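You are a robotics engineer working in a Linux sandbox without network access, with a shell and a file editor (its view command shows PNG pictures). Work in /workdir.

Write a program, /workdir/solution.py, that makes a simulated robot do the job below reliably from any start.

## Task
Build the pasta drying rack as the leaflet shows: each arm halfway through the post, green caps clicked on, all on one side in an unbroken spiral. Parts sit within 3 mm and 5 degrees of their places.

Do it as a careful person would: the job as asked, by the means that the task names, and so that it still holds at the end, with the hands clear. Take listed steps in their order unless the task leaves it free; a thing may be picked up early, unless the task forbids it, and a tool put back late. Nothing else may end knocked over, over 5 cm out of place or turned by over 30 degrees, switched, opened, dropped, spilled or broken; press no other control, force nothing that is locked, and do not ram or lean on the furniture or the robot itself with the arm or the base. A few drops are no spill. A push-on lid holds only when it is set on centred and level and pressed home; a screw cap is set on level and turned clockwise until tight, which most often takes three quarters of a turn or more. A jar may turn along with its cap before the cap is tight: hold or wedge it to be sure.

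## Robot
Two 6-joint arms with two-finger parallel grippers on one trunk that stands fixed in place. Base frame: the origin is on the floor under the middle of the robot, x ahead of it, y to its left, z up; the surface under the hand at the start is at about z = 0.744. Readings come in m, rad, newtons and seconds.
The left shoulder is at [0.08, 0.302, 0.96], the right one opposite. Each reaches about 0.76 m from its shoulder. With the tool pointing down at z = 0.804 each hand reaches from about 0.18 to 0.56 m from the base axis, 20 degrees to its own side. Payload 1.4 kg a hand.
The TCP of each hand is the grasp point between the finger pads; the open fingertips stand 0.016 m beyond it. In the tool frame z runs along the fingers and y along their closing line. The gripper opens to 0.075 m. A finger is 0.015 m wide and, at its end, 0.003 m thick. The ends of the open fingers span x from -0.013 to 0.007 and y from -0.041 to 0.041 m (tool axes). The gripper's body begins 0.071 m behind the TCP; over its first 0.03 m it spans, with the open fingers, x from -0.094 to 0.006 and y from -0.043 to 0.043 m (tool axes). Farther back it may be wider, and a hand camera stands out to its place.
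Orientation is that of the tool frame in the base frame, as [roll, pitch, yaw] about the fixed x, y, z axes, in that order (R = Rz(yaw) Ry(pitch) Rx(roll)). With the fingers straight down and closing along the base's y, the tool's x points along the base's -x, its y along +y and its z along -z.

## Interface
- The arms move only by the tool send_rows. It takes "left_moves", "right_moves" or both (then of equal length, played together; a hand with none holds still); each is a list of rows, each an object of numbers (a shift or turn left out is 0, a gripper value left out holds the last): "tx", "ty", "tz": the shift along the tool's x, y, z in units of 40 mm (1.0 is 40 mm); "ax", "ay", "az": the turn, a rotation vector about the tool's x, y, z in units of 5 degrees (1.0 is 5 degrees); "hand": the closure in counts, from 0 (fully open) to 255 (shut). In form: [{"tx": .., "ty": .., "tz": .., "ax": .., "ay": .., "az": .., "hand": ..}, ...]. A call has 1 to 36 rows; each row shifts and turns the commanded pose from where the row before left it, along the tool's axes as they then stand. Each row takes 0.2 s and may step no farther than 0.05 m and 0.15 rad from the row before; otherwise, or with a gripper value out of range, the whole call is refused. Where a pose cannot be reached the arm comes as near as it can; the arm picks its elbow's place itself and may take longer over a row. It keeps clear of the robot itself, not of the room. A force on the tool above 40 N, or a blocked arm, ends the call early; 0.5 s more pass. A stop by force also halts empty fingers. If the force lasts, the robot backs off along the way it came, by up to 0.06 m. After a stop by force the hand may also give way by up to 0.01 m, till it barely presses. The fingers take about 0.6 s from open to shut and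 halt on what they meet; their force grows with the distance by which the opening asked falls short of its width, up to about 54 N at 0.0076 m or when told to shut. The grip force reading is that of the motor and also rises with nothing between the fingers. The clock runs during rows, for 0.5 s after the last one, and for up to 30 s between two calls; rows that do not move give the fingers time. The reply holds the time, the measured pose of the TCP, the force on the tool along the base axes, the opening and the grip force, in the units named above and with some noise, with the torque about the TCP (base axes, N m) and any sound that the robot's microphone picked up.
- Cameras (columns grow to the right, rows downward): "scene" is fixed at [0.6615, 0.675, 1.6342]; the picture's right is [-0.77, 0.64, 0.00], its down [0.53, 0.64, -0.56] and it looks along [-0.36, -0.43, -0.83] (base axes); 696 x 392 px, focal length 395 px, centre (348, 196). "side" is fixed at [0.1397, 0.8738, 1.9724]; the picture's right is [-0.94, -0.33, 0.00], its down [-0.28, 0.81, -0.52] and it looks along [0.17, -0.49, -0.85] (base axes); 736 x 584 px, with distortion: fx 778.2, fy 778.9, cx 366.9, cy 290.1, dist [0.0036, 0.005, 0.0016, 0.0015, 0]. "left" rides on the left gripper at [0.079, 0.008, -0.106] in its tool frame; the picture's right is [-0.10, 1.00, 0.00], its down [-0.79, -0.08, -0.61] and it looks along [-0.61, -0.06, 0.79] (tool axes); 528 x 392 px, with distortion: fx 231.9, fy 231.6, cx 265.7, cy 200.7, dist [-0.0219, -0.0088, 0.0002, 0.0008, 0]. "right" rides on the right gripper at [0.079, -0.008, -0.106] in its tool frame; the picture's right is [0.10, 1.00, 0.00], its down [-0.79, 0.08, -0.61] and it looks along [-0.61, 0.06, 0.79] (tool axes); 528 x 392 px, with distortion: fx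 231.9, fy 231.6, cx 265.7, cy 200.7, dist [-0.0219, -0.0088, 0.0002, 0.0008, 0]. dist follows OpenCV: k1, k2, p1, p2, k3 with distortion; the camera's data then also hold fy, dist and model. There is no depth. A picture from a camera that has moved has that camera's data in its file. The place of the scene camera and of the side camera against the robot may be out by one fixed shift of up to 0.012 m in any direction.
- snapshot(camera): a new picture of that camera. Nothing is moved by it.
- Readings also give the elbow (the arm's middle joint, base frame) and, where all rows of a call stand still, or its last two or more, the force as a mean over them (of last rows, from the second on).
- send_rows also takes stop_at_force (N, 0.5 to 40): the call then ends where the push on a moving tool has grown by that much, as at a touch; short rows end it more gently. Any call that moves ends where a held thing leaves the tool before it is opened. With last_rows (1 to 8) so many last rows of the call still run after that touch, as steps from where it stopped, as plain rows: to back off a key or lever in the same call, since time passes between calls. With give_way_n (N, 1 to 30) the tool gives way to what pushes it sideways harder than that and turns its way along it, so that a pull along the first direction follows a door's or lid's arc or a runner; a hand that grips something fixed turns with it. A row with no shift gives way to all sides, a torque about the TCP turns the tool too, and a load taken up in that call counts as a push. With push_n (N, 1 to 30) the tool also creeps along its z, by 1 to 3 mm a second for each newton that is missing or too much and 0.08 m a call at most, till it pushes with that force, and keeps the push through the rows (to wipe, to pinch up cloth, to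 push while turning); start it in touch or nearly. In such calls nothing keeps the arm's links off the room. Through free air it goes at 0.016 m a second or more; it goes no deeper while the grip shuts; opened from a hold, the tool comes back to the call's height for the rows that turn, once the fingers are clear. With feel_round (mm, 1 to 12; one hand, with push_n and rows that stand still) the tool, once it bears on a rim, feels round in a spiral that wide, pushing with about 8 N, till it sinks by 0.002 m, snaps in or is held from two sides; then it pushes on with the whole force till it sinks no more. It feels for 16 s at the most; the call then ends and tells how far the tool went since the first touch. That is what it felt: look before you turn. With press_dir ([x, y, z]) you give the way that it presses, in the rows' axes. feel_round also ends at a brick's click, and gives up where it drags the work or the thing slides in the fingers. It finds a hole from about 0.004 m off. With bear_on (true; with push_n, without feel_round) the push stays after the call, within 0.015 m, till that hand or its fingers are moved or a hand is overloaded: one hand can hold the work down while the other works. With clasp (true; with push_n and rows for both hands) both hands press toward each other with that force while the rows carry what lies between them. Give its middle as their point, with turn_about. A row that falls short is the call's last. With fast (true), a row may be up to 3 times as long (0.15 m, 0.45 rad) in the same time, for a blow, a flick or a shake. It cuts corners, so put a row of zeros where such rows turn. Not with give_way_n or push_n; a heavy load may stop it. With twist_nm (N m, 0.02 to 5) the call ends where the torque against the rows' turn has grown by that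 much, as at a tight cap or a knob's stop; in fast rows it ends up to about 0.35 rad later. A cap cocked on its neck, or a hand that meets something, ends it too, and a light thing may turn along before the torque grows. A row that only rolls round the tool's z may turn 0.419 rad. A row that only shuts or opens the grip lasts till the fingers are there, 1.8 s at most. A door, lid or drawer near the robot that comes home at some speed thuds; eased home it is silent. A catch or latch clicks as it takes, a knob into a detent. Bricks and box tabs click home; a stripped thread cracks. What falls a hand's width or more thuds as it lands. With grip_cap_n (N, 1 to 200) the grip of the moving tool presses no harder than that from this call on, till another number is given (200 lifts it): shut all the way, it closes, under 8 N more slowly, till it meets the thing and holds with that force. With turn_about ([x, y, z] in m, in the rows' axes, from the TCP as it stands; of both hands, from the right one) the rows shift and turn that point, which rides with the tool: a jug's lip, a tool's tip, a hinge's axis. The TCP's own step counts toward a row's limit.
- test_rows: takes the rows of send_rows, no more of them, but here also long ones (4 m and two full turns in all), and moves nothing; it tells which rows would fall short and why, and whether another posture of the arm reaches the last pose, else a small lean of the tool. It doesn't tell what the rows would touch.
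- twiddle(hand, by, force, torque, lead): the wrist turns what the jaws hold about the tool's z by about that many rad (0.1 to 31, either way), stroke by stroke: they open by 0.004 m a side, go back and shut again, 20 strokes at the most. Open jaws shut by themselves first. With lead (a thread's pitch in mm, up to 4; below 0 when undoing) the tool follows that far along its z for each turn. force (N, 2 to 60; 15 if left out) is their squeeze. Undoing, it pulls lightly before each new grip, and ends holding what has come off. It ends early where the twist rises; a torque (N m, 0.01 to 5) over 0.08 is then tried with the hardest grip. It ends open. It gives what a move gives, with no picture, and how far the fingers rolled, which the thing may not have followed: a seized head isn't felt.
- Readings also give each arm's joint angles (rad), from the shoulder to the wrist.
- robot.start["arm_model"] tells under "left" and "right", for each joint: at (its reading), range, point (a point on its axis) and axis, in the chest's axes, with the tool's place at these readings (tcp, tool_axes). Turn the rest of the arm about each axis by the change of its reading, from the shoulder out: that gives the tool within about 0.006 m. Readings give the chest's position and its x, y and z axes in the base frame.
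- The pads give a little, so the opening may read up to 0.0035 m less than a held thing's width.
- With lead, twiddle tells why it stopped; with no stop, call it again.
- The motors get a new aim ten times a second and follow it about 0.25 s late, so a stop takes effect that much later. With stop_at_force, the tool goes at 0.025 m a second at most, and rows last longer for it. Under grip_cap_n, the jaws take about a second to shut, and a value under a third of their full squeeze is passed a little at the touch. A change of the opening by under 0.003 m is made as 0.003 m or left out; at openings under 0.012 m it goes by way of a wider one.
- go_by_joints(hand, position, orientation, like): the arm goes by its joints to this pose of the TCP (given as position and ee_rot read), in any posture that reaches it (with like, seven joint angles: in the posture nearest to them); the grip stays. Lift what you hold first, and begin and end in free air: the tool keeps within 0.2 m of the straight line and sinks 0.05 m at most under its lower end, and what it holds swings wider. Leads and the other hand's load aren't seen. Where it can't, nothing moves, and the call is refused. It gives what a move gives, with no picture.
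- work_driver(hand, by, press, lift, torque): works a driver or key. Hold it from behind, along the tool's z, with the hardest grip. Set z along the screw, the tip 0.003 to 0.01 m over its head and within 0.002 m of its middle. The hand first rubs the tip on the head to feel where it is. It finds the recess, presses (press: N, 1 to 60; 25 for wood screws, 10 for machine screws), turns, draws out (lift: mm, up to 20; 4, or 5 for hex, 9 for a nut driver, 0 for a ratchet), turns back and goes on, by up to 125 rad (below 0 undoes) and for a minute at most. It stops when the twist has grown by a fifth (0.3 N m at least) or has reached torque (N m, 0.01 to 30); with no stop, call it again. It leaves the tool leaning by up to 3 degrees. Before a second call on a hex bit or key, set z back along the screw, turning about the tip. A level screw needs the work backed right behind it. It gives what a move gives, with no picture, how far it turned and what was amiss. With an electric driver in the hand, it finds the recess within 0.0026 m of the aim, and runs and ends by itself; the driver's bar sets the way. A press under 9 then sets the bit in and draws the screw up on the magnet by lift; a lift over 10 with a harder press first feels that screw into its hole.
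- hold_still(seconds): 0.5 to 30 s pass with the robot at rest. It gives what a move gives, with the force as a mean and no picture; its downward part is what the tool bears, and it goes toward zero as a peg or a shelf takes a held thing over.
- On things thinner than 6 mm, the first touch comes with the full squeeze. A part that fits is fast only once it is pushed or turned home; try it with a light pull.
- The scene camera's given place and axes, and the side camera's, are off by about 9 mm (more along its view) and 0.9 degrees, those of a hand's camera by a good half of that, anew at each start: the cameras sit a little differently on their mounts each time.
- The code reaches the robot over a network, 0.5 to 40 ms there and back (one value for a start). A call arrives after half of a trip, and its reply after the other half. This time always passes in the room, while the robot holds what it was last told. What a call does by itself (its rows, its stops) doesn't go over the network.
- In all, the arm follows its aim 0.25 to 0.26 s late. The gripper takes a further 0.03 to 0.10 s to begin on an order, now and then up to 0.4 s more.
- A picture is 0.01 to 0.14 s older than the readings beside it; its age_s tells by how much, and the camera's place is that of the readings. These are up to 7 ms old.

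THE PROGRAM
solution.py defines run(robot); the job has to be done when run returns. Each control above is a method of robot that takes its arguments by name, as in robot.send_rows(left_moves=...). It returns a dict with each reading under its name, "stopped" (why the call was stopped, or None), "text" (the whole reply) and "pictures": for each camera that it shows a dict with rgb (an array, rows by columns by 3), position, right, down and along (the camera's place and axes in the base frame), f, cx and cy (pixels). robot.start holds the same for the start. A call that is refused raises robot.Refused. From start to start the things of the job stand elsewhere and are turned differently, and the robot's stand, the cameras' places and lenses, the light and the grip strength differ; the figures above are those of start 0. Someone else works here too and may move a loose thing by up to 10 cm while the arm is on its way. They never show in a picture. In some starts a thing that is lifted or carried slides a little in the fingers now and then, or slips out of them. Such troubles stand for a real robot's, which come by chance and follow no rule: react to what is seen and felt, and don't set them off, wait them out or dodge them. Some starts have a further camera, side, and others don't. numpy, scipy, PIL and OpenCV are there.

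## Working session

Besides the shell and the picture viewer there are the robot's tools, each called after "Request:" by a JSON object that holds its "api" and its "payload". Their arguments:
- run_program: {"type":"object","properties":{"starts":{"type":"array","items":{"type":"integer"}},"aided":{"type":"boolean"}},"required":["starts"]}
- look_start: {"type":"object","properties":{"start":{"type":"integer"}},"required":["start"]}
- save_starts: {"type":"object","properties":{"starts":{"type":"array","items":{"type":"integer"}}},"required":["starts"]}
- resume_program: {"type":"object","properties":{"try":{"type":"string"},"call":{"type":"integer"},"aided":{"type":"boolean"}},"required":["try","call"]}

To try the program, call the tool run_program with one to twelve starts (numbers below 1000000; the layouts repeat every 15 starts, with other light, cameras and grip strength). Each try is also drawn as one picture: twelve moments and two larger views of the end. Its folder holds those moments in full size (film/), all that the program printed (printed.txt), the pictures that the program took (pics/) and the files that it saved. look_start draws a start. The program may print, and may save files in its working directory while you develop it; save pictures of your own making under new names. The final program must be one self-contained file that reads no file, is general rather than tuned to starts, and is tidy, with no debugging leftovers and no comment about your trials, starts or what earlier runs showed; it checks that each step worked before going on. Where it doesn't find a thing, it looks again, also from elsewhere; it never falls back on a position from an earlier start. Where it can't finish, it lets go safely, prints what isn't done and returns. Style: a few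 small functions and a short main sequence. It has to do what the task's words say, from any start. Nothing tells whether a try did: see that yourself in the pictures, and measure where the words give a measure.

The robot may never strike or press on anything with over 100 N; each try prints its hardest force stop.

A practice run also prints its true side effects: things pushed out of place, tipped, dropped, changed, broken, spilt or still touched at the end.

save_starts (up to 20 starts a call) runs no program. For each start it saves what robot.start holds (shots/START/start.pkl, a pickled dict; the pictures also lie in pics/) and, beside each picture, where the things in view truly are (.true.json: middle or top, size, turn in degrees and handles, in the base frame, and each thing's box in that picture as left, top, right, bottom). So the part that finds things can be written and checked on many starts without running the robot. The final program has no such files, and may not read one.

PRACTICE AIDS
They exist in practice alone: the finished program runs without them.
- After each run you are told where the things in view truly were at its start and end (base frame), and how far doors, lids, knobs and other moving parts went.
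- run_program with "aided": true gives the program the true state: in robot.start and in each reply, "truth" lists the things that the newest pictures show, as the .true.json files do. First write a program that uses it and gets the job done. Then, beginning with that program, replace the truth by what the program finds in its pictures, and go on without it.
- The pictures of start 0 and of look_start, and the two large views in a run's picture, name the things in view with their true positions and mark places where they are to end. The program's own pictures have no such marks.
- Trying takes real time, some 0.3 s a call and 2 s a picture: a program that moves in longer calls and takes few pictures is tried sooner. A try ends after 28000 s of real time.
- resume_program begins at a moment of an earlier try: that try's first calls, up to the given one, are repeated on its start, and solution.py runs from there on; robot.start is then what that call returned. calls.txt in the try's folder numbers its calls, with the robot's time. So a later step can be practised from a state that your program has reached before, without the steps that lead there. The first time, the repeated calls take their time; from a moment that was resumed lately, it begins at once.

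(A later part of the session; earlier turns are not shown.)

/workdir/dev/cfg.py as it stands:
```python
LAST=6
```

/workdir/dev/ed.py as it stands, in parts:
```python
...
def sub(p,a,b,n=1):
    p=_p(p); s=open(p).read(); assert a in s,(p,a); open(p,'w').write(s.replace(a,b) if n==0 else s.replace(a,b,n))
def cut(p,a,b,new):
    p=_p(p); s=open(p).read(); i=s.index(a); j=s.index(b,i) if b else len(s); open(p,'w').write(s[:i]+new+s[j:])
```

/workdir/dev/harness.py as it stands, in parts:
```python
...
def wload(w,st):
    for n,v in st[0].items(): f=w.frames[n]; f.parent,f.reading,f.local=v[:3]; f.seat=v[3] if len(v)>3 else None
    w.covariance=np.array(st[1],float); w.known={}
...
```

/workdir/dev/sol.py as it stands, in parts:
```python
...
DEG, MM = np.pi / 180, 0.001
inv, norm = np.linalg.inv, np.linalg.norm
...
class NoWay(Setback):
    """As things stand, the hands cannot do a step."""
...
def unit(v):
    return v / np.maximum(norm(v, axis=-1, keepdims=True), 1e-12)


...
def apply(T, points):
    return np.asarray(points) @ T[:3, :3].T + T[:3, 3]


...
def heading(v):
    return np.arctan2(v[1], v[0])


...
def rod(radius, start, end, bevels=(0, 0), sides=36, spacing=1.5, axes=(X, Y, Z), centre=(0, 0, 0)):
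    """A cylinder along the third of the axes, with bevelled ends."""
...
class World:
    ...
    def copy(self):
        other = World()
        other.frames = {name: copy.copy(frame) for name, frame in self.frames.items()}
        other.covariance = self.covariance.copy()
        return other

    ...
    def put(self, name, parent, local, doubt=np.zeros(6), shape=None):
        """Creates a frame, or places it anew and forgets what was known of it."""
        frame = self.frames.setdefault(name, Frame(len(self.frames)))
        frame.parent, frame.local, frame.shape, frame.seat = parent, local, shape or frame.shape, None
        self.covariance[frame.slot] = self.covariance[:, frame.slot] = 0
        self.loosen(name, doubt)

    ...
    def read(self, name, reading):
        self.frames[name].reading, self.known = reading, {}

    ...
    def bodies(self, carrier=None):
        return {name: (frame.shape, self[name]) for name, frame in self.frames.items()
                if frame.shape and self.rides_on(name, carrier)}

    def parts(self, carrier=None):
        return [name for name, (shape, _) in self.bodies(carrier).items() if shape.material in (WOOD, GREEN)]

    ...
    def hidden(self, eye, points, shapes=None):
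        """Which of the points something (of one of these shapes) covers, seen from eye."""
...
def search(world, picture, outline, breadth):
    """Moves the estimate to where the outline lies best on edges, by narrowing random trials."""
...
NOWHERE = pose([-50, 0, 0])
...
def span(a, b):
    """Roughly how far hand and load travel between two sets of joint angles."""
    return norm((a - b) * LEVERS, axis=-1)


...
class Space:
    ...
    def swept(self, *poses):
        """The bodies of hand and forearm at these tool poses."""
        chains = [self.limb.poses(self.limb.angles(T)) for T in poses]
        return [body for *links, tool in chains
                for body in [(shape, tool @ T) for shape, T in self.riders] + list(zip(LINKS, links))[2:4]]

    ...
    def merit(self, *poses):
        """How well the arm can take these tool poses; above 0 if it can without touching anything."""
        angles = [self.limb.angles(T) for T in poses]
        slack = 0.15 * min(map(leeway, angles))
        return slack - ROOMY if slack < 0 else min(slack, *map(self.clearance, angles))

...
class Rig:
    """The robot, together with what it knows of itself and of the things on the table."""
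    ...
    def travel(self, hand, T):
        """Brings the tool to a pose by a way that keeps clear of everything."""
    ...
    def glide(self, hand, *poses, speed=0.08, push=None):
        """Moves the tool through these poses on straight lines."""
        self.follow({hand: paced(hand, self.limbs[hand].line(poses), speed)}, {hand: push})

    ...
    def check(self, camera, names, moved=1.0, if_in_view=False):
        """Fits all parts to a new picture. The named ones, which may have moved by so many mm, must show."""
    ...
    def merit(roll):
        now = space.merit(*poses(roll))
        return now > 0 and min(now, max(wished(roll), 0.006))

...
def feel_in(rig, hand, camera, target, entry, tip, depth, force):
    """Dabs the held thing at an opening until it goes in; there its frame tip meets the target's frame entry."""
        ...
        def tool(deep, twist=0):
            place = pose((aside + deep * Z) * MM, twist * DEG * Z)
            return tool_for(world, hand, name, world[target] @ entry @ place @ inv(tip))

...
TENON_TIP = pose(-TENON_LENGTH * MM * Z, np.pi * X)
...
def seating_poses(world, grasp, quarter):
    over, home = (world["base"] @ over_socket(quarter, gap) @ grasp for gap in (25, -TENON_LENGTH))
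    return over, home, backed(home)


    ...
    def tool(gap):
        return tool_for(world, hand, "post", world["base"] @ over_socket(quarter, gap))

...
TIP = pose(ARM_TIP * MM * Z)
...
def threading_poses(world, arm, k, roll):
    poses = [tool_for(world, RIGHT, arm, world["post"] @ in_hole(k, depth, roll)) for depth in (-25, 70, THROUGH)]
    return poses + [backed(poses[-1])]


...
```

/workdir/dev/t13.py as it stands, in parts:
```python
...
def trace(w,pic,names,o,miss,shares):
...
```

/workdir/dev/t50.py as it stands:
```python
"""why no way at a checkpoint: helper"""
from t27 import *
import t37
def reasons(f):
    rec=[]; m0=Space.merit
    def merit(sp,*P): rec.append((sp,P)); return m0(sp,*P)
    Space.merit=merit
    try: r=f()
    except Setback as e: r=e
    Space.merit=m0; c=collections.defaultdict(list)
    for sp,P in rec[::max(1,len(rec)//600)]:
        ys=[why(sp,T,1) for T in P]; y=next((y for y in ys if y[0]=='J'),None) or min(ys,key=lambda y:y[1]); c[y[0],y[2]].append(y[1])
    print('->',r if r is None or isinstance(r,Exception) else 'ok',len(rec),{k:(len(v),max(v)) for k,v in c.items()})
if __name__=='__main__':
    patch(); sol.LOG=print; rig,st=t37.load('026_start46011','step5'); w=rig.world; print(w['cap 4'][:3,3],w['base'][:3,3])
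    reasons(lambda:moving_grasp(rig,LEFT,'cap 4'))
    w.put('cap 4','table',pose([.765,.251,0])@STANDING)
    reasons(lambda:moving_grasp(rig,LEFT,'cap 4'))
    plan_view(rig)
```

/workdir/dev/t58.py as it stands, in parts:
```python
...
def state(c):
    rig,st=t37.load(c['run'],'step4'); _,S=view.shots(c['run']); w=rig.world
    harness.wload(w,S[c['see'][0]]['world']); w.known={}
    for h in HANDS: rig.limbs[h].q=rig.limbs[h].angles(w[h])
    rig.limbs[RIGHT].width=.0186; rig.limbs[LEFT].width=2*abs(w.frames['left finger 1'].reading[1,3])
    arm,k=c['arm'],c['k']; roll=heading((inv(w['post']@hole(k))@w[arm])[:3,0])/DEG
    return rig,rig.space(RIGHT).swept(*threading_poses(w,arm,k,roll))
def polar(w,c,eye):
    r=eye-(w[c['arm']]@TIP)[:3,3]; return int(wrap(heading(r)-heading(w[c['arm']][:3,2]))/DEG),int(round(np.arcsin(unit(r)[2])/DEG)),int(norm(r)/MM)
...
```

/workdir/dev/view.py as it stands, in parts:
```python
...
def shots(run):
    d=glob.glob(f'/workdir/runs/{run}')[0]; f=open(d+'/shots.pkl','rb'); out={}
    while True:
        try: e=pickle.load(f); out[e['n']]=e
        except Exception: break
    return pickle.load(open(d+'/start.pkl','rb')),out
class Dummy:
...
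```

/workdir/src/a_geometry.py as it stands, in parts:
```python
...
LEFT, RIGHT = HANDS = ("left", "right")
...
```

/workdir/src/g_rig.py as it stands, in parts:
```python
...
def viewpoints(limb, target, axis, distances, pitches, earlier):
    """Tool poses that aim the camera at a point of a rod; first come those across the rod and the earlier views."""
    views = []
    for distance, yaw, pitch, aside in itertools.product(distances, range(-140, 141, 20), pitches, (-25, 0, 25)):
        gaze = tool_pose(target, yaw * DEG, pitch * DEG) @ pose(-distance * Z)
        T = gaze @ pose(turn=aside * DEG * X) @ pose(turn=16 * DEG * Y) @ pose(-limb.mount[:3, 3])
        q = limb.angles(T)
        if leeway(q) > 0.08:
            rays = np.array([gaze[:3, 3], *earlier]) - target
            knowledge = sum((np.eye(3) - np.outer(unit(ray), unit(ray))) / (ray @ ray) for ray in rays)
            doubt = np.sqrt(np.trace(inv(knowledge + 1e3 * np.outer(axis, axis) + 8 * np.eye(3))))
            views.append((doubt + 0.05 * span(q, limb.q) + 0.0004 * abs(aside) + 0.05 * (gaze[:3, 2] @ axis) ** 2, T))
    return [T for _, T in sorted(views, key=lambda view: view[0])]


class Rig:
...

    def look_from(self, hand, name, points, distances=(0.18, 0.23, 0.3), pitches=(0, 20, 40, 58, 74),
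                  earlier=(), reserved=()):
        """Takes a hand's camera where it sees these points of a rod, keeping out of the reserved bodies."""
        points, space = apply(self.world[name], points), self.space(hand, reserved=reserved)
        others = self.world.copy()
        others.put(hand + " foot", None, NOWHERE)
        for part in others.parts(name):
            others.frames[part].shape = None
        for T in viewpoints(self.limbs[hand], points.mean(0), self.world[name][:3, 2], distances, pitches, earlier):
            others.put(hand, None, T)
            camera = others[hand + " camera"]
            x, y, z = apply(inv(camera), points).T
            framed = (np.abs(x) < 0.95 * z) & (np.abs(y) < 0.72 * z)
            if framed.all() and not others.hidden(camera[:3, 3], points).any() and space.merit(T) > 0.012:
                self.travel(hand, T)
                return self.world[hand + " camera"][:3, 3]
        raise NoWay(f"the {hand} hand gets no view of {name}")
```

```bash
cd /workdir && cat src/e_find.py src/f_plan.py
```

```text
# ---------------------------------------------------------------- finding things on the table

CELL = 0.005
GRID = np.dstack(np.meshgrid(np.arange(0, 1, CELL), np.arange(-0.8, 0.85, CELL), indexing="ij"))
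NOWHERE = pose([-50, 0, 0])


def distance_to(mask):
    return cv2.distanceTransform(np.uint8(~mask), cv2.DIST_L2, 5) * CELL


def grown(mask, metres):
    return distance_to(mask) <= metres


def cells(points):
    index = np.rint((points[..., :2] - GRID[0, 0]) / CELL).astype(int)
    return tuple(np.clip(index, 0, np.array(GRID.shape[:2]) - 1).T)


def footprint(bodies, corner=GRID[0, 0], size=GRID.shape[:2]):
    """The cells that these bodies cover, seen from above."""
    mask = np.zeros(size, np.uint8)
    for shape, T in bodies:
        for solid in shape.solids:
            points = (apply(T, solid.corners)[:, :2] - corner)[:, ::-1] / CELL
            cv2.fillConvexPoly(mask, cv2.convexHull(np.int32(np.rint(points * 8))), 1, shift=3)
    return mask > 0


def hull(mask):
    image = np.uint8(mask)
    return cv2.fillConvexPoly(image, cv2.convexHull(cv2.findNonZero(image)), 1) > 0 if mask.any() else mask


def from_above(world, picture, image, height):
    """A map of a picture laid onto the cells at some height over the table, and the cells that show no known thing."""
    points = np.dstack([GRID, np.full(GRID.shape[:2], world["table"][2, 3] + height)]).reshape(-1, 3)
    eye, pixels = world[picture.camera][:3, 3], picture.project(apply(inv(world[picture.camera]), points))
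    seen = picture.holds(pixels) & (unit(eye - points)[:, 2] > 0.5)
    seen[seen] = ~world.hidden(eye, points[seen]) & ~world.hidden(eye, 2 * points[seen] - eye, (POST, ARM, CAP))
    seen = seen.reshape(GRID.shape[:2])
    return (sample(image, pixels.reshape(GRID.shape)).T * seen.T).T, seen


def peaks(scores, turns):
    """The two best places, from a map of scores for each turn."""
    turn, score, spots = np.argmax(scores, axis=0), np.max(scores, axis=0), []
    while score.max() > 0 and len(spots) < 2:
        cell = np.unravel_index(score.argmax(), score.shape)
        spots.append(pose([*GRID[cell], 0], turns[turn[cell]] * Z))
        score[norm(GRID - GRID[cell], axis=2) < 0.04] = 0
    return spots


def mean_under(values, mask):
    return cv2.filter2D(values, -1, mask / mask.sum(), borderType=cv2.BORDER_CONSTANT)


def likely_spots(materials, seen, bodies, turns):
    """The places where the footprint of these bodies shows in its material, with bare table round it."""
    materials = materials * grown(hull(~grown(materials[..., BLUE] < 0.7, 0.011)), 0.03)[..., None]
    half = int(max(norm(apply(T, shape.points)[:, :2], axis=1).max() for shape, T in bodies) / CELL) + 9
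    scores = []
    for turn in turns:
        inner = footprint([(shape, pose(turn=turn * Z) @ T) for shape, T in bodies], -half * CELL, (2 * half + 1,) * 2)
        filled = mean_under(materials[..., bodies[-1][0].material] + np.float32(0.3) * ~seen, inner)
        bare = mean_under(materials[..., BLUE] + np.float32(0.4) * ~seen, grown(inner, 0.036) & ~grown(inner, 0.016))
        scores.append((filled + 0.6 * bare) * (filled > 0.6) * (bare > 0.3))
    return peaks(scores, turns)


# A guess at where a thing is consists of a spot on the table, the thing's stance there and the doubt about the spot.
HALF_TURN, LYING = np.arange(0, 180, 4) * DEG, pose(turn=np.pi / 2 * Y)
STANDING, ON_ITS_SIDE = pose(CAP_HALF * MM * Z), pose(CAP_RADIUS * MM * Z) @ LYING


def all_round(stance, count):
    return [pose(turn=2 * np.pi * i / count * Z) @ stance for i in range(count)]


def lying(shape, height, roll):
    return all_round(pose(height * MM * Z) @ LYING @ pose(-shape.centre, roll * DEG * Z), 2)


def spot_under(T, point):
    """The spot on the table under a point of a lying rod that has this pose."""
    return pose(apply(T, point) * (X + Y), heading(T[:3, 2]) * Z)


def level_guesses(stances, world, picture, name):
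    """Guesses at a large thing that rests level in one of these stances, with bare table round it."""
    bodies = [(shape, stances[0] @ inv(world[name]) @ T) for shape, T in world.bodies(name).values()]
    low = [(shape, T) for shape, T in bodies if apply(T, shape.centre)[2] < 0.06]
    view = from_above(world, picture, picture.material, np.mean([apply(T, shape.centre)[2] for shape, T in low]))
    return itertools.product(likely_spots(*view, low, HALF_TURN), stances, [spread((12, 12, 0), 4 * Z)])


def cap_guesses(stances, world, picture, name):
    """Guesses at a cap in one of these stances, on the table or on the base."""
    floor = BASE_THICK * MM * footprint([(BASE, world["base"])])
    materials, seen = from_above(world, picture, picture.material, floor + CAP_HALF * MM)
    materials[..., BLUE] += materials[..., WOOD] * grown(footprint(world.bodies("table").values()), 0.02)
    spots = likely_spots(materials, seen, [(world.frames[name].shape, STANDING)], [0])
    return [(raised(spot, floor[cells(spot[:3, 3])]), stance, spread((12, 12, 0), 20 * Z * (stance is not STANDING)))
            for spot in spots for stance in stances]


def rod_guesses(terrain, former_poses, world, picture, name):
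    """Guesses at a rod that may lie across other things: where it was, and streaks paler than the wood beside them."""
    shape, paleness = world.frames[name].shape, picture.light[..., 1] * picture.material[..., WOOD]
    radius, rolls = (POST_RADIUS, (0, 90)) if name == "post" else (ARM_RADIUS, (0,))
    index, doubt = (GRID - GRID[0, 0])[..., ::-1] / CELL, spread((20, 6, 7), (0, 3, 3))
    if name in former_poses:
        former = inv(world["table"]) @ former_poses[name]
        yield spot_under(former, shape.centre), inv(spot_under(former, shape.centre)) @ former, doubt / 2
    for height in radius + np.array([2, 20, 38]):
        view, scores = from_above(world, picture, paleness, height * MM)[0], []
        for turn in HALF_TURN:
            across = np.array([np.cos(turn), -np.sin(turn)]) * (radius + 5) * MM / CELL
            streak = 1 - (np.maximum(sample(view, index + across), sample(view, index - across)) + 0.02) / (view + 0.02)
            line = footprint([(ARM, pose(turn=turn * Z) @ LYING)], -30 * CELL, (61, 61))
            scores.append(mean_under(streak.clip(0, 0.3), line) * (terrain.bare & (terrain.inland > 0.025)) - 0.04)
        stances = [stance for roll in rolls for stance in lying(shape, height, roll)]
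        yield from itertools.product(peaks(scores, HALF_TURN), stances, [doubt])


def find(world, picture, name, guesses, needed, former=None):
    """Tries the guesses at a thing in a picture; the farther from any former pose, the better it has to show."""
    cleared, parts, best = world.copy(), world.parts(name), None
    cleared.put(name, "table", NOWHERE)
    taken = footprint(body for other, body in cleared.bodies("table").items()
                      if body[0] is world.frames[name].shape and not world.rides_on(other, "post"))
    for spot, stance, doubt in guesses(cleared, picture, name):
        trial = cleared.copy()
        share = try_guess(trial, picture, name, spot, stance, doubt)
        share -= 0 if former is None else 0.3 * norm(spot[:2, 3] - former[:2, 3])
        LOG('   find', name, spot[:2, 3], round(share, 2))  # DEV
        if share > needed and taken[footprint(trial.bodies(name).values())].mean() < 0.4:
            best, needed = (trial, spot, doubt), share
    if best is None:
        return False
    (trial, spot, doubt), settled = best, world.copy()
    settled.put(name, "table", trial.frames[name].local)
    settled.loosen(name, doubt * [8, 8, 1, 1, 1, 8], about=settled["table"] @ spot)
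    as_seen = settled[picture.camera] @ inv(trial[picture.camera]) @ trial[name]
    settled.constrain(name, picture.camera, as_seen, spread(8, 4), as_seen)
    if max(fit(settled, picture, parts, breadths=(0.5, 0.2)).values(), default=0) <= 0.6:
        return False
    world.become(settled)
    return True


def try_guess(world, picture, name, spot, stance, doubt):
    """Puts a thing where a guess has it and fits it to a picture; tells how well it shows."""
    world.put(name, "table", spot @ stance)
    world.loosen(name, doubt, about=world["table"] @ spot)
    return shown(world, picture, world.parts(name), fit(world, picture, world.parts(name)))


def shown(world, picture, parts, shares):
    """How well some parts fit a picture, going by their shares, by how much of them is in view and by their marks."""
    return np.mean([shares.get(part, 0) * min(1, 1.25 * in_view(world, picture, part))
                    + 0.1 * marks_shown(world, picture, part) for part in parts])


def marks_shown(world, picture, name):
    """How clearly a part shows that it lies this way round, from -1 to 1."""
    if name in CAPS:
        return cap_end_shown(world, picture, name)
    if name == "post":
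        return np.clip(1.5 * max(holes_shown(world, picture, roll) for roll in range(0, 180, 10)), -1, 1)
    return (thick_end(world, picture, name, -129) - thick_end(world, picture, name, 121)) / 2 if name in ARMS else 0


def cap_end_shown(world, picture, cap):
    """How clearly the end of a cap that faces the camera is dark, if it is the mouth, or even, if it is not."""
    to_camera = inv(world[picture.camera]) @ world[cap]
    facing, ring = -unit(to_camera[:3, 3]) @ to_camera[:3, 2], np.array([T[:3, 0] for T in all_round(pose(), 12)])
    end = np.sign(facing) * CAP_HALF * Z
    pixels = [picture.project(apply(to_camera, (end + radius * ring) * MM)) for radius in (2.5, 8)]
    middle, rim = np.median(sample(picture.light, np.array(pixels))[..., 1], axis=1)
    return facing * np.clip((middle / (rim + 1e-3) - 0.78) / 0.2, -1, 1)


def thick_end(world, picture, arm, along):
    """How clearly an arm shows a head so far along it, from -1 to 1."""
    camera, centres = world[picture.camera], apply(world[arm], np.outer([along, 0.83 * along], MM * Z))
    sight = unit(camera[:3, 3] - centres[0])
    points = centres[:, None] + np.outer(np.arange(-14, 15) * MM, unit(np.cross(world[arm][:3, 2], sight)))
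    pixels = picture.project(apply(inv(camera), points.reshape(-1, 3)))
    if not picture.holds(pixels).all() or world.hidden(camera[:3, 3], centres + 0.02 * sight).any():
        return 0
    end, shaft = sample(picture.material, pixels.reshape(2, -1, 2))[..., WOOD].sum(1)
    return np.clip((end - shaft) / 3.5 - 1, -1, 1) * (5 < shaft < 20)


def in_view(world, picture, name):
    """The share of a thing's outline that lies in the picture and is not covered by other things."""
    camera, others = world[picture.camera], world.copy()
    others.put(name, None, NOWHERE)
    points = apply(world[name], world.frames[name].shape.outline(apply(inv(world[name]), camera[:3, 3]))[::4, 0])
    return np.mean(picture.holds(picture.project(apply(inv(camera), points))) & ~others.hidden(camera[:3, 3], points))


class Terrain:
    """Where the table is bare, and how high unknown things may stand where it is not."""

    def __init__(self):
        self.bare = np.zeros(GRID.shape[:2], bool)
        self.inland = self.height = np.zeros(GRID.shape[:2])

    def add(self, world, picture):
        blue = from_above(world, picture, picture.material, 0)[0][..., BLUE] > 0.5
        self.bare |= grown(~grown(~blue, 0.006), 0.006)
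        self.bare |= grown(footprint(world.bodies("table").values()), 0.015)
        _, patches, stats, _ = cv2.connectedComponentsWithStats(np.uint8(self.bare))
        table = hull(patches == 1 + stats[1:, cv2.CC_STAT_AREA].argmax())
        self.inland = distance_to(~table)
        unknown = grown(distance_to(self.bare | ~np.maximum.accumulate(table, axis=0)) > 0.011, 0.009)
        height = leaning_back(unknown, table)
        self.height = np.maximum(*(cv2.dilate(height - less, cv2.getStructuringElement(cv2.MORPH_ELLIPSE, (size, size)))
                                   for less, size in ((0, 7), (0.035, 13))))


def leaning_back(unknown, table):
    """The heights of things on these cells, if they lean away from the table's near edge as the leaflet does."""
    distance = norm(GRID, axis=2)
    inward = unit(GRID[table & (distance < distance[table].min() + 0.03)].mean(0))
    ahead = [unknown[cells(GRID - way * inward)].T for way in np.arange(0, 0.145, CELL)]
    return 1.9 * CELL * np.logical_and.accumulate(ahead).sum(0)
# ---------------------------------------------------------------- keeping clear

LEVERS = np.array([0.55, 0.55, 0.45, 0.3, 0.25, 0.2])
ROOMY = 0.04


def leeway(q):
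    """The angle that the tightest joint has left; it counts for less where it hardly moves the tool."""
    left = np.minimum(q - JOINT_MIN, JOINT_MAX - q)
    left[2] *= min(1, 0.25 + 0.6 * abs(q[2] - JOINT_MIN[2]))
    left[[3, 5]] *= min(1, 2.5 * np.cos(q[4]) ** 2 + 0.3)
    return left.min()


def span(a, b):
    """Roughly how far hand and load travel between two sets of joint angles."""
    return norm((a - b) * LEVERS, axis=-1)


class Group:
    """Bodies that are tested for their distance from others together."""

    def __init__(self, bodies):
        self.bodies = [(shape, inv(T), apply(T, shape.centre)) for shape, T in bodies]
        self.points = [apply(T, shape.points) for shape, T in bodies]
        self.centres = np.array([centre for _, _, centre in self.bodies]).reshape(-1, 3)
        self.radii = np.array([shape.radius for shape, _ in bodies])

    def gap(self, other, limit):
        near = norm(self.centres[:, None] - other.centres, axis=2) < self.radii[:, None] + other.radii + limit
        for first, second, pairs in ((self, other, near), (other, self, near.T)):
            for i in np.flatnonzero(pairs.any(1)):
                shape, to_body, _ = first.bodies[i]
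                points = apply(to_body, np.vstack(list(itertools.compress(second.points, pairs[i]))))
                limit = min(solid.distance(points, limit) for solid in shape.solids)
        return limit


class Space:
    """The room that one arm has, with what it holds, among everything else."""

    def __init__(self, limb, terrain, width=None, without=(), world=None, reserved=()):
        world = (world or limb.world).copy()
        open_fingers(world, limb.hand, limb.width if width is None else width)
        bodies = {name: body for name, body in world.bodies().items() if name not in without}
        riders = [name for name in bodies if world.rides_on(name, limb.hand)]
        others = [name for name in bodies if not world.rides_on(name, limb.hand + " foot")]
        scene = list(world.bodies("table")) + world.parts()
        self.limb, self.ground = limb, terrain.height + world["table"][2, 3]
        self.riders = [(bodies[name][0], inv(world[limb.hand]) @ bodies[name][1]) for name in riders]
        self.things = Group([bodies[name] for name in others if name in scene])
        self.robot = Group([bodies[name] for name in others if name not in scene] + list(reserved))

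    def swept(self, *poses):
        """The bodies of hand and forearm at these tool poses."""
        chains = [self.limb.poses(self.limb.angles(T)) for T in poses]
        return [body for *links, tool in chains
                for body in [(shape, tool @ T) for shape, T in self.riders] + list(zip(LINKS, links))[2:4]]

    def above_ground(self, points):
        return (points[:, 2] - self.ground[cells(points)]).min(initial=ROOMY)

    def clearance(self, q):
        """The least distance between the arm at these joint angles and anything else."""
        if leeway(q) < 0:
            return leeway(q) - ROOMY
        *links, tool = self.limb.poses(q)
        hand, links = [(shape, tool @ T) for shape, T in self.riders], list(zip(LINKS, links))
        arm = Group(hand + links[2:4])
        gap = arm.gap(self.things, self.above_ground(np.vstack(arm.points)))
        gap = arm.gap(self.robot, gap + 0.015) - 0.015
        return Group(hand).gap(Group(links[:2]), gap + 0.015) - 0.015

    def merit(self, *poses):
        """How well the arm can take these tool poses; above 0 if it can without touching anything."""
        angles = [self.limb.angles(T) for T in poses]
        slack = 0.15 * min(map(leeway, angles))
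        return slack - ROOMY if slack < 0 else min(slack, *map(self.clearance, angles))

    def route(self, goal):
        """Joint angles to pass on a clear way to the goal, found by growing trees from both ends."""
        ends = np.array([self.limb.q, goal])
        least = np.array([self.clearance(q) for q in ends]) - 0.002
        if least[1] < -0.002:
            raise NoWay(f"the {self.limb.hand} arm has no room where it is to go")

        def reach(a, b):
            share, last = 0.0, a
            while True:
                q = a + (b - a) * share
                gap = self.clearance(q)
                if gap < min(0.02, *(least + 0.06 * span(q, ends))):
                    return last
                if share == 1:
                    return b
                share, last = min(1, share + max(0.8 * gap, 0.006) / max(span(a, b), 1e-6)), q

        trees, random = [[[ends[0]]], [[ends[1]]]], np.random.default_rng(0)
        for tree, end in zip(trees, ends):
            T = self.limb.poses(end)[-1]
            tree += [[end, reach(end, self.limb.angles(out))] for out in (backed(T), raised(T), raised(backed(T)))]
        for turn in range(600):
            target = ends[1] if turn == 0 else np.clip(random.normal(ends[turn % 2], 0.5), JOINT_MIN, JOINT_MAX)
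            for tree in trees[::-1 if turn % 2 else 1]:
                branch = min(tree, key=lambda path: span(path[-1], target))
                target = reach(branch[-1], target)
                tree.append(branch + [target])
            if trees[0][-1][-1] is trees[1][-1][-1]:
                return shortened(trees[0][-1] + trees[1][-1][::-1], reach)
        raise Setback(f"the {self.limb.hand} arm finds no clear way")


def shortened(path, reach):
    """Cuts the corners of a path wherever the way is clear."""
    for _ in range(2):
        rest = [a + (b - a) * share for a, b in zip(path, path[1:]) for share in (0.33, 0.67, 1) if span(a, b) > 0]
        path = path[:1]
        while rest:
            far = next(i for i in reversed(range(len(rest))) if i == 0 or reach(path[-1], rest[i]) is rest[i])
            path, rest = path + [rest[far]], rest[far + 1:]
        path.reverse()
    return path
```

```bash
cd /workdir && cp -r src tmp/src_028 && dev/e <<'E'
sub('g','''    """Tool poses that aim the camera at a point of a rod; first come those across the rod and the earlier views."""''',
'''    """Tool poses that aim the camera at a point of a rod.

    First come those across the earlier views, and those that see a lying rod from its side or a standing one from above.
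    """''')
sub('g','''            doubt = np.sqrt(np.trace(inv(knowledge + 1e3 * np.outer(axis, axis) + 8 * np.eye(3))))
            views.append((doubt + 0.05 * span(q, limb.q) + 0.0004 * abs(aside) + 0.05 * (gaze[:3, 2] @ axis) ** 2, T))
''','''            doubt, askew = np.sqrt(np.trace(inv(knowledge + 8 * np.eye(3)))), abs(axis[2]) - (gaze[:3, 2] @ axis) ** 2
            views.append((doubt + 0.05 * span(q, limb.q) + 0.0004 * abs(aside) + 0.08 * abs(askew), T))
''')
cut('g','    def look_from(','        raise NoWay(f"the {hand} hand gets no view of {name}")','''    def viewpoint(self, hand, name, points, distances=(0.18, 0.23, 0.3), pitches=(0, 20, 40, 58, 74),
                  earlier=(), reserved=()):
        """A tool pose in which a hand's camera sees these points of a rod, keeping out of the reserved bodies."""
        points, space = apply(self.world[name], points), self.space(hand, reserved=reserved)
        others = self.world.copy()
        others.put(hand + " foot", None, NOWHERE)
        for part in others.parts(name):
            others.frames[part].shape = None
        for T in viewpoints(self.limbs[hand], points.mean(0), self.world[name][:3, 2], distances, pitches, earlier):
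            others.put(hand, None, T)
            camera = others[hand + " camera"]
            x, y, z = apply(inv(camera), points).T
            framed = (np.abs(x) < 0.95 * z) & (np.abs(y) < 0.72 * z)
            if framed.all() and not others.hidden(camera[:3, 3], points).any() and space.merit(T) > 0.012:
                return T
''')
E
cat dev/ed.py; tail -22 src/g_rig.py; grep -n "look_from" src/*.py; grep -n "mount" src/d_armmodel.py
```

```text
import glob
def _p(p): return glob.glob(f'/workdir/src/{p}_*.py')[0] if len(p)==1 else p
def sub(p,a,b,n=1):
    p=_p(p); s=open(p).read(); assert a in s,(p,a); open(p,'w').write(s.replace(a,b) if n==0 else s.replace(a,b,n))
def cut(p,a,b,new):
    p=_p(p); s=open(p).read(); i=s.index(a); j=s.index(b,i) if b else len(s); open(p,'w').write(s[:i]+new+s[j:])
        for name in names:
            if shares.get(name, 0) < 0.5 and not fit_nearby(world, picture, name):
                self.doubtful.add(name)
                raise Setback(name + " did not show where expected")
        return picture

    def viewpoint(self, hand, name, points, distances=(0.18, 0.23, 0.3), pitches=(0, 20, 40, 58, 74),
                  earlier=(), reserved=()):
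        """A tool pose in which a hand's camera sees these points of a rod, keeping out of the reserved bodies."""
        points, space = apply(self.world[name], points), self.space(hand, reserved=reserved)
        others = self.world.copy()
        others.put(hand + " foot", None, NOWHERE)
        for part in others.parts(name):
            others.frames[part].shape = None
        for T in viewpoints(self.limbs[hand], points.mean(0), self.world[name][:3, 2], distances, pitches, earlier):
            others.put(hand, None, T)
            camera = others[hand + " camera"]
            x, y, z = apply(inv(camera), points).T
            framed = (np.abs(x) < 0.95 * z) & (np.abs(y) < 0.72 * z)
            if framed.all() and not others.hidden(camera[:3, 3], points).any() and space.merit(T) > 0.012:
                return T
        raise NoWay(f"the {hand} hand gets no view of {name}")
src/h_survey.py:129:                eyes.append(rig.look_from(hand, name, points, distances, (40, 55) if len(eyes) < 2 else (70, 85), eyes))
src/j_post.py:118:        eyes = [rig.look_from(watcher, "post", [TENON_TIP[:3, 3]], pitches=(22, 35, 50), earlier=eyes, reserved=way)]
src/k_arms.py:62:        rig.look_from(OTHER[hand], arm, [-0.07 * Z, 0.135 * Z], distances=(0.25, 0.3), pitches=(20, 35, 50),
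src/k_arms.py:291:        eyes = [rig.look_from(LEFT, arm, [TIP[:3, 3], 0.8 * TIP[:3, 3]], earlier=eyes, reserved=way)]
src/m_main.py:38:                rig.look_from(hand, "post", ends, distances=(0.27, 0.32, 0.37), pitches=(10, 20, 30, 42))
35:        self.mount = inv(reading) @ camera_pose
41:        world.put(hand + " camera", hand, self.mount, spread((4, 4, 8), 0.4), CAMERA)
63:        self.follow(picture.given_pose @ inv(self.mount))
```

```bash
cd /workdir && cat dev/t56.py; cat dev/t57.py; ls dev/t6*.py; cat dev/harness.py | head -80; ls; ls runs 2>/dev/null | wc -l
```

```text
from view import *
import re,sol
sol.TRACE=lambda *a:None
rows=[]
for d in sorted(glob.glob('/workdir/runs/'+sys.argv[1])):
    run=d.split('/')[-1]
    try: L=open(d+'/out.txt').read().splitlines(); st,S=shots(run)
    except Exception: continue
    rig=Rig(Dummy(st)); w=rig.world; cur=None
    for l in L:
        m=re.search(r'^ARM (\d) (-?\d+)',l)
        if m: k=int(m[1])
        m=re.search(r'best thread (arm \d)',l)
        if m: cur=dict(run=run,k=k,arm=m[1],see=[],dabs=[],strokes=0,back=0,end='')
        if cur is None: continue
        m=re.search(r'see#(\d+) left',l)
        if m:
            if not cur['see']: rows.append(cur)
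            if int(m[1]) not in cur['see']: cur['see'].append(int(m[1]))
        if 'hand over' in l or 'rake' in l: cur=None; continue
        if ' dab' in l: cur['dabs'].append([float(x) for x in l.split('[')[-1].strip('] ').split()])
        m=re.search(r'  thread (-?\d+) \[(.*)\]',l)
        if m: cur['strokes']+=1; cur.setdefault('th',[]).append([float(x) for x in m[2].split()])
        if 'SETBACK' in l: cur['end']=l[17:50]; cur=None
        elif l.startswith('STEP') or 'best hold' in l: cur=None
    for c in rows:
        if c['run']==run and len(c['see'])>=2:
            c['eyes']=[]
            for n in c['see'][:2]:
                harness.wload(w,S[n]['world']); H=w['post']@hole(c['k']); ax=H[:3,2]; r=w['left camera'][:3,3]-(w[c['arm']]@TIP)[:3,3]
                c['eyes'].append((int(wrap(heading(r)-heading(ax))/DEG),int(np.arcsin(unit(r)[2])/DEG),int(norm(r)/MM))); c['head']=int(heading(ax)/DEG); c['post']=w['post'][:2,3]
rows=[c for c in rows if 'eyes' in c and c['dabs']]
pickle.dump(rows,open('/workdir/tmp/thr.pkl','wb')); print(len(rows))
import pickle,numpy as np,collections
R=pickle.load(open('/workdir/tmp/thr.pkl','rb'))
def lat(c):
    K=8*np.eye(3)
    for az,el,d in c['eyes']:
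        a,e=np.radians([az,el]); u=np.array([np.cos(a)*np.cos(e),np.sin(a)*np.cos(e),np.sin(e)]); K=K+(np.eye(3)-np.outer(u,u))/(d/1e3)**2
    return np.sqrt(np.diag(np.linalg.inv(K)))
for c in R: c['d']=lat(c)
def table(key,edges):
    for a,b in zip(edges,edges[1:]):
        s=[c for c in R if a<=key(c)<b]
        if s: print(f'  {a}..{b}: n={len(s)} multi={sum(len(c["dabs"])>1 for c in s)} dabs={np.mean([len(c["dabs"]) for c in s]):.2f} strokes>5={sum(c["strokes"]>5 for c in s)} |y|={np.mean([abs(c["dabs"][-1][1]) for c in s]):.2f} |x|={np.mean([abs(c["dabs"][-1][0]) for c in s]):.2f}')
print('lateral doubt'); table(lambda c:c['d'][1],[0,.15,.18,.21,.25,.3,.4])
print('heading'); table(lambda c:c['head'],[0,45,60,75,90,100,110,130])
print('last eye az'); table(lambda c:abs(c['eyes'][1][0]),[0,30,45,60,75,90,120,181])
print('last eye el'); table(lambda c:c['eyes'][1][1],[-20,10,30,50,65,91])
print('max el'); table(lambda c:max(e[1] for e in c['eyes']),[-20,10,30,50,65,91])
for c in R:
    if len(c['dabs'])>1 or c['strokes']>5 or c['end']: print(c['run'],'k',c['k'],'h',c['head'],c['eyes'],np.round(c['d'],2),'dabs',len(c['dabs']),'str',c['strokes'],c['end'])
dev/t6.py
dev/t60.py
"""dev logging for real runs: out.txt, shots.pkl (pictures+world before fit), ck_*.pkl checkpoints; cfg.py chooses steps/resume"""
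import pickle,sys,os,time,traceback,numpy as np,cv2,copy,runpy
def install(G):
    G=G['run'].__globals__; globals().update({k:v for k,v in G.items() if k[:2]!='__'})
    G['run']=lambda robot:run_dev(G,robot)
def short(n): return ''.join(w[0] if not w[-1].isdigit() else w for w in n.split())
def wstate(w): return {n:(f.parent,f.reading,f.local,f.seat) for n,f in w.frames.items()},w.covariance.copy()
def wload(w,st):
    for n,v in st[0].items(): f=w.frames[n]; f.parent,f.reading,f.local=v[:3]; f.seat=v[3] if len(v)>3 else None
    w.covariance=np.array(st[1],float); w.known={}
class Spy:
    def __init__(s,robot): s.r=robot; s.start=robot.start; s.n=0; s.truth=robot.start.get('truth'); s.Refused=robot.Refused; s.t=0
    def __getattr__(s,name):
        def call(**kw):
            r=getattr(s.r,name)(**kw); s.n+=1; s.truth=r.get('truth') or s.truth; s.t=r.get('time_s',s.t)
            if name!='snapshot' and hasattr(s,'rig'): pickle.dump(dict(n=s.n,name=name,kw=kw,r={k:v for k,v in r.items() if k!='pictures'},aim={h:l.aim for h,l in s.rig.limbs.items()}),s.calls); s.calls.flush()
            if name=='snapshot': s.pic=r['pictures'][kw['camera']]; return r
            h=kw.get('hand') or ('left' if 'left_moves' in kw else 'right'); rows=kw.get(h+'_moves',[])
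            ex=[l for l in r['text'].split('\n') if l and not l.startswith(('left_','right_','time_s','chest','left joints','right joints'))]
            print(f"    #{s.n} t{s.t:.0f} {name[:4]} {h[0]} n{len(rows)}",*[k for k in kw if k[-5:]!='moves' and name=='send_rows'],np.array(r[h+'_position'])*1e3,'F',r[h+'_ft_force'],'w',r[h+'_grip_width'],*(['!!',ex] if ex else []),*(['STOP',r['stopped']] if r['stopped'] else []))
            return r
        return call
def errors(w,th,names):
    out=[]
    for n in names:
        T=[t for t in th or [] if t['name'].endswith(n.split()[0])]
        if not T: continue
        c=apply(w[n],w.frames[n].shape.centre); t=min(T,key=lambda t:norm(c-t['centre']))
        if norm(c-t['centre'])<.04 or n in('base','post'): out.append(f"{short(n)}{np.round((c-t['centre'])/MM).astype(int).tolist()}".replace(' ','')+(f"y{t['yaw']:.0f}t{t['tilt']:.0f}" if n in('base','post') else ''))
    return ' '.join(out)
def run_dev(G,robot):
    np.set_printoptions(precision=1,suppress=True,linewidth=200)
    cfg=runpy.run_path('/workdir/dev/cfg.py'); out=sys.stdout; sys.stdout=open('out.txt','w',buffering=1)
    spy=Spy(robot); S=int(os.getcwd().split('start')[-1].split('_')[0]); first=0; cur=[0]; t0=time.time()
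    if cfg.get('RESUME'):
        d=os.path.dirname(cfg['RESUME']); st=pickle.load(open(cfg['RESUME'],'rb')); spy.start=pickle.load(open(d+'/start.pkl','rb'))
    pickle.dump(dict(spy.start),open('start.pkl','wb'))
    rig=spy.rig=Rig(spy); spy.calls=open('calls.pkl','wb'); shots=open('shots.pkl','wb'); G['LOG']=print
    if cfg.get('RESUME'):
        wload(rig.world,st['world']); rig.__dict__.update(st['rig']); rig.terrain.__dict__.update(st['terrain']); first=st['step']; spy.n=st['n']
        for h in HANDS: rig.limbs[h].__dict__.update(st[h])
    def checkpoint(rig,tag):
        st=dict(world=wstate(rig.world),rig={k:v for k,v in rig.__dict__.items() if k not in('robot','world','terrain','limbs')},terrain=rig.terrain.__dict__,step=cur[0],n=spy.n)
        for h in HANDS: st[h]={k:v for k,v in rig.limbs[h].__dict__.items() if k!='world'}
        st['rig']['reply']=dict(rig.reply); pickle.dump(st,open(f'ck_{spy.n}_{tag}.pkl','wb'))
    G['CHECKPOINT']=checkpoint; pic0=Rig.picture; fit0=G['fit']; depth=[0]
    def picture(self,camera):
        p=pic0(self,camera); a,b=wstate(self.world); pickle.dump(dict(n=spy.n,cam=camera,pic=spy.pic,world=(a,b.astype(np.float32)),truth=spy.truth),shots); shots.flush(); return p
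    def fit(w,p,names,*a,**k):
        depth[0]+=1
        try: sh=fit0(w,p,names,*a,**k)
        finally: depth[0]-=1
        if w is rig.world and not depth[0]:
            key=[n for n in sh if w.frames[n].parent in HANDS or n in('base','post')]; sh0=sh; sh={n:v for n,v in sh.items() if n in key or v<.5 or w.rides_on(n,'base')}
            print(f'   see#{spy.n}',p.camera[:5],' '.join(f'{short(n)}:{v*100:.0f}' for n,v in sh.items()),'|',errors(w,spy.truth,key)); sh=sh0
        return sh
    Rig.picture=picture; G['fit']=fit
    try:
        if 'setup' in cfg: cfg['setup'](G,rig,spy,S)
        if 'experiment' in cfg: cfg['experiment'](G,rig,spy,S); return
        for i,(step,*args) in list(enumerate(STEPS))[first:cfg.get('LAST')]:
            cur[0]=i; print(f'STEP {i} {step.__name__} {args} call {spy.n} t {spy.t:.0f} real {time.time()-t0:.0f}'); checkpoint(rig,f'step{i}')
            persist(rig,step,*args)
        cur[0]+=1; checkpoint(rig,'end'); print('END',file=out)
    except Exception as e:
        traceback.print_exc(file=sys.stdout); print('FAILED step',cur[0],repr(e)[:150],file=out)
__pycache__
dev
pics
runs
shots
solution.py
src
start0
tmp
117
```

```bash
cd /workdir && cat dev/t60.py; cat > dev/t61.py <<'E'
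from view import *
import re,sol
sol.TRACE=lambda *a:None
for d in sorted(glob.glob('/workdir/runs/'+sys.argv[1])):
    run=d.split('/')[-1]
    try: L=open(d+'/out.txt').read().splitlines(); st,S=shots(run)
    except Exception: continue
    rig=Rig(Dummy(st)); w=rig.world; cur=None; rows=[]
    for l in L:
        if 'best seat the post' in l: cur=dict(see=[],dabs=[],end=''); rows.append(cur)
        if cur is None: continue
        m=re.search(r'see#(\d+) (left|right)',l)
        if m and (int(m[1]),m[2]) not in cur['see']: cur['see'].append((int(m[1]),m[2]))
        if ' dab' in l: cur['dabs'].append([float(x) for x in l.split('[')[-1].strip('] ').split()][:3])
        if 'SETBACK' in l: cur['end']=l[17:50]; cur=None
        elif l.startswith('STEP'): cur=None
    for c in rows:
        if not c['dabs']: continue
        see=[(n,h) for n,h in c['see'] if h!=c['see'][0][1]][:2]; eyes=[]
        for n,h in see:
            harness.wload(w,S[n]['world']); r=w[h+' camera'][:3,3]-w['base'][:3,3]
            eyes.append((int(heading(r)/DEG),int(np.arcsin(unit(r)[2])/DEG),int(norm(r)/MM)))
        print(run,h[0],eyes,len(c['dabs']),c['dabs'][0],c['dabs'][-1],c['end'])
E
cd dev && python3 t61.py "02[5679]_*"
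```

```text
from t50 import *
patch(); sol.TRACE=lambda *a:None
rig,st=t37.load('029_start620','step4'); w=rig.world; cap='cap 3'
sp=later_space(rig,LEFT,w)
gs=cap_grasps(w,cap)
for i in range(0,len(gs),7): print([ (lambda y:(y[0],y[1]) if y[0]!='J' else ('J',y[2]))(min((why(sp,T,1) for T in (raised(w[cap]@g,.008),backed(w[cap]@g),raised(w[cap]@g))),key=lambda y:-99 if y[0]=='J' else y[1])) for _,g in gs[i:i+7]])
im=plan_view(rig); h=np.clip(rig.terrain.height*940,0,255)[::-1,::-1]; h=cv2.resize(h,im.shape[1::-1],interpolation=0); im[...,2]=np.maximum(h,(im[...,1]>200)*255); cv2.imwrite('../tmp/b.png',im)
025_start10014 r [(-97, 25, 301), (-100, 21, 295)] 1 [-0.9, 0.6, 12.7] [-0.9, 0.6, 12.7] 
025_start101 l [(154, 26, 228), (101, 24, 219)] 12 [-8.9, -2.7, -2.2] [-13.5, -1.9, -2.5] post and base did not go together
025_start101 r [(-120, 28, 239), (-160, 24, 233)] 1 [-1.9, -0.3, 18.6] [-1.9, -0.3, 18.6] 
025_start20006 r [(-122, 26, 309), (-121, 24, 298)] 2 [-2.1, 0.8, -0.5] [-0.1, 1.2, 7.9] 
025_start202 r [(-118, 26, 310), (-120, 23, 303)] 1 [-0.9, 0.8, 19.8] [-0.9, 0.8, 19.8] 
025_start303 r [(-101, 26, 243), (-101, 23, 239)] 1 [0.6, 0.2, 9.6] [0.6, 0.2, 9.6] 
025_start508 r [(-82, 27, 235), (-80, 24, 230)] 1 [0.0, -1.2, 6.1] [0.0, -1.2, 6.1] 
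025_start611 r [(-99, 39, 321), (-99, 24, 304)] 1 [2.5, -0.5, 15.6] [2.5, -0.5, 15.6] 
026_start40003 r [(-80, 26, 236), (-80, 24, 230)] 1 [-0.7, -0.8, 10.8] [-0.7, -0.8, 10.8] 
026_start40005 r [(-100, 27, 240), (-100, 23, 232)] 1 [0.5, -0.1, 4.0] [0.5, -0.1, 4.0] 
026_start41011 r [(-100, 26, 241), (-100, 23, 238)] 1 [-0.3, 0.1, 11.8] [-0.3, 0.1, 11.8] 
026_start42002 r [(-79, 27, 243), (-79, 24, 234)] 1 [-0.2, -0.0, 10.3] [-0.2, -0.0, 10.3] 
026_start43008 r [(-102, 24, 242), (-141, 22, 238)] 1 [-3.0, -0.1, 13.9] [-3.0, -0.1, 13.9] 
026_start44014 r [(-100, 25, 316), (-100, 22, 311)] 1 [1.0, 1.6, 11.8] [1.0, 1.6, 11.8] 
026_start45005 r [(-99, 25, 313), (-99, 23, 304)] 1 [0.4, 1.8, 17.5] [0.4, 1.8, 17.5] 
026_start46011 r [(-120, 27, 244), (-121, 24, 238)] 5 [-2.0, 2.4, -2.4] [-1.5, -0.9, 12.8] 
026_start47002 r [(-119, 25, 314), (-119, 23, 305)] 1 [0.2, 1.3, 21.1] [0.2, 1.3, 21.1] 
026_start48008 r [(-98, 25, 312), (-99, 21, 307)] 1 [-0.6, 0.3, 11.5] [-0.6, 0.3, 11.5] 
026_start49016 r [(-119, 25, 306), (-119, 23, 302)] 1 [0.9, 1.1, 16.1] [0.9, 1.1, 16.1] 
026_start50008 r [(-82, 26, 243), (-81, 23, 240)] 2 [-0.4, 3.9, -1.9] [-1.2, -0.5, 8.8] 
027_start103 l [(58, 28, 236), (80, 23, 220)] 1 [-0.5, 0.2, 13.3] [-0.5, 0.2, 13.3] 
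027_start118 r [(-80, 27, 236), (-79, 23, 237)] 1 [0.3, -1.4, 5.0] [0.3, -1.4, 5.0] 
027_start133 l [(59, 27, 245), (78, 22, 229)] 1 [-0.2, -2.0, 14.8] [-0.2, -2.0, 14.8] 
027_start19 r [(-99, 26, 301), (-80, 24, 227)] 1 [1.7, -0.3, 11.1] [1.7, -0.3, 11.1] 
027_start20 r [(-98, 27, 299), (-99, 23, 291)] 1 [-0.3, 1.5, 14.8] [-0.3, 1.5, 14.8] 
027_start25 r [(-120, 24, 317), (-121, 22, 311)] 1 [1.0, 1.3, 16.9] [1.0, 1.3, 16.9] 
027_start29 r [(-78, 25, 249), (-80, 22, 241)] 1 [-2.2, -0.6, 12.7] [-2.2, -0.6, 12.7] 
027_start36 r [(-99, 25, 310), (-99, 23, 305)] 1 [-0.6, 1.3, 11.4] [-0.6, 1.3, 11.4] 
027_start40 r [(-120, 26, 316), (-79, 23, 239)] 1 [2.0, -1.1, 14.1] [2.0, -1.1, 14.1] 
027_start43 l [(77, 26, 244), (78, 22, 235)] 1 [-0.8, -1.2, 13.6] [-0.8, -1.2, 13.6] 
027_start48 r [(-119, 27, 242), (-119, 23, 235)] 1 [-1.4, 0.4, 14.4] [-1.4, 0.4, 14.4] 
027_start54 r [(-99, 27, 310), (-99, 23, 302)] 1 [-0.2, 0.7, 13.8] [-0.2, 0.7, 13.8] 
029_start617 r [(-120, 26, 310), (-120, 23, 305)] 1 [-1.6, -0.7, 10.1] [-1.6, -0.7, 10.1] 
029_start620 r [(-98, 26, 306), (-99, 23, 302)] 1 [-3.1, 0.2, 9.8] [-3.1, 0.2, 9.8] 
```

```bash
cd /workdir && dev/e <<'E'
sub('g','''    """Tool poses that aim the camera at a point of a rod.

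    First come those across the earlier views, and those that see a lying rod from its side or a standing one from above.
    """''','''    """Tool poses that aim the camera at a point of a rod; first come those across any earlier views, else the rod."""''')
sub('g','''            doubt, askew = np.sqrt(np.trace(inv(knowledge + 8 * np.eye(3)))), abs(axis[2]) - (gaze[:3, 2] @ axis) ** 2
            views.append((doubt + 0.05 * span(q, limb.q) + 0.0004 * abs(aside) + 0.08 * abs(askew), T))
''','''            doubt, endwise = np.sqrt(np.trace(inv(knowledge + 8 * np.eye(3)))), 0 if earlier else gaze[:3, 2] @ axis
            views.append((doubt + 0.05 * span(q, limb.q) + 0.0004 * abs(aside) + 0.08 * endwise ** 2, T))
''')
sub('g','rays = np.array([gaze[:3, 3], *earlier]) - target','rays = [(tool @ limb.mount)[:3, 3] - target for tool in (T, *earlier)]')
sub('g','''        raise NoWay(f"the {hand} hand gets no view of {name}")
''','''        raise NoWay(f"the {hand} hand gets no view of {name}")

    def look_from(self, hand, *subject, **options):
        """Takes a hand to its best viewpoint and gives that."""
        view = self.viewpoint(hand, *subject, **options)
        self.travel(hand, view)
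        return view

    def cross_views(self, hand, *subject, **options):
        """Two viewpoints that together tell where a rod is; the second sees it from the side."""
        side = self.viewpoint(hand, *subject, **options)
        return self.viewpoint(hand, *subject, earlier=[side], **options), side
''')
sub('h','''    eyes = []
    for hand in sorted''','''    views = []
    for hand in sorted''')
sub('h','''            while len(eyes) < 3:
                eyes.append(rig.look_from(hand, name, points, distances, (40, 55) if len(eyes) < 2 else (70, 85), eyes))
''','''            for pitches in [(40, 55), (40, 55), (70, 85)][len(views):]:
                views.append(rig.look_from(hand, name, points, distances, pitches, views))
''')
cut('j','    eyes, way = [], rig.space','    feel_in(rig, hand, watcher','''    way = rig.space(hand).swept(*seating_poses(world, inv(world["post"]) @ world[hand], quarter))
    views = rig.cross_views(watcher, "post", [apply(TENON_TIP, 0.015 * Z)], pitches=(22, 35, 50), reserved=way)
    for view, gap in zip(views, (10, 6)):
        rig.travel(watcher, view)
        rig.check(watcher, ["base", "post"], 0.3)
        rig.glide(hand, tool(gap))
''')
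cut('k','    eyes, way = [], rig.space','    feel_in(rig, RIGHT, LEFT','''    way = rig.space(RIGHT).swept(*threading_poses(world, arm, k, roll))
    views = rig.cross_views(LEFT, arm, apply(TIP, [0.013 * Z, -0.02 * Z]), reserved=way)
    for view, depth in zip(views, (-12, -8)):
        rig.travel(LEFT, view)
        rig.check(LEFT, ["post", arm], 0.2)
        rig.glide(RIGHT, tool(depth))
''')
E
grep -n "def apply" -A4 src/a_geometry.py
cat > dev/t62.py <<'E'
from t58 import *
import time
for run,k in [('029_start617',0),('027_start25',4),('027_start25',3),('026_start50008',3),('026_start42002',0),('027_start29',5),('027_start43',1),('027_start43',2),('027_start118',5),('027_start118',2),('027_start54',2),('027_start54',0)]:
    c=next(c for c in R if c['run']==run and c['k']==k); rig,way=state(c); w=rig.world; name=c['arm']; t=time.time()
    try: vs=rig.cross_views(LEFT,name,apply(TIP,[0.013*Z,-0.02*Z]),reserved=way)
    except NoWay as e: print(run,k,e); continue
    print(run,k,c['head'],c['eyes'],'->',[polar(w,c,(T@rig.limbs[LEFT].mount)[:3,3]) for T in vs],round(time.time()-t,1))
E
cd dev && python3 t62.py
```

```text
41:def apply(T, points):
42-    return np.asarray(points) @ T[:3, :3].T + T[:3, 3]
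43-
44-
45-def offset(A, B):
029_start617 0 107 [(34, 20, 220), (34, 21, 218)] -> [(73, 0, 228), (53, 20, 228)] 0.8
027_start25 4 79 [(44, 1, 166), (45, 1, 164)] -> [(42, 0, 177), (62, 0, 178)] 0.6
027_start25 3 49 [(54, 1, 167), (55, 1, 164)] -> [(51, 20, 227), (71, 0, 178)] 0.7
026_start50008 3 49 [(55, 2, 172), (56, 2, 169)] -> [(50, 0, 177), (91, 20, 180)] 0.5
026_start42002 0 107 [(-49, 0, 175), (-50, -2, 170)] -> [(33, 20, 227), (-48, 0, 177)] 0.6
027_start29 5 110 [(-33, 0, 172), (50, 20, 288)] -> [(50, 20, 297), (-30, 0, 176)] 0.7
027_start43 1 53 [(46, 0, 177), (47, 0, 174)] -> [(127, 0, 232), (67, 0, 178)] 0.9
027_start43 2 106 [(32, -1, 176), (54, 0, 176)] -> [(53, 20, 228), (53, 0, 177)] 0.8
027_start118 5 109 [(-30, -2, 173), (52, 19, 293)] -> [(51, 20, 297), (-29, 0, 176)] 0.7
027_start118 2 106 [(35, -1, 171), (35, -1, 169)] -> [(-46, 0, 177), (75, 0, 229)] 0.6
027_start54 2 110 [(-33, 0, 178), (70, 19, 299)] -> [(49, 20, 297), (69, 0, 228)] 0.8
027_start54 0 111 [(27, 19, 223), (49, 19, 227)] -> [(69, 0, 228), (49, 20, 227)] 0.8
```

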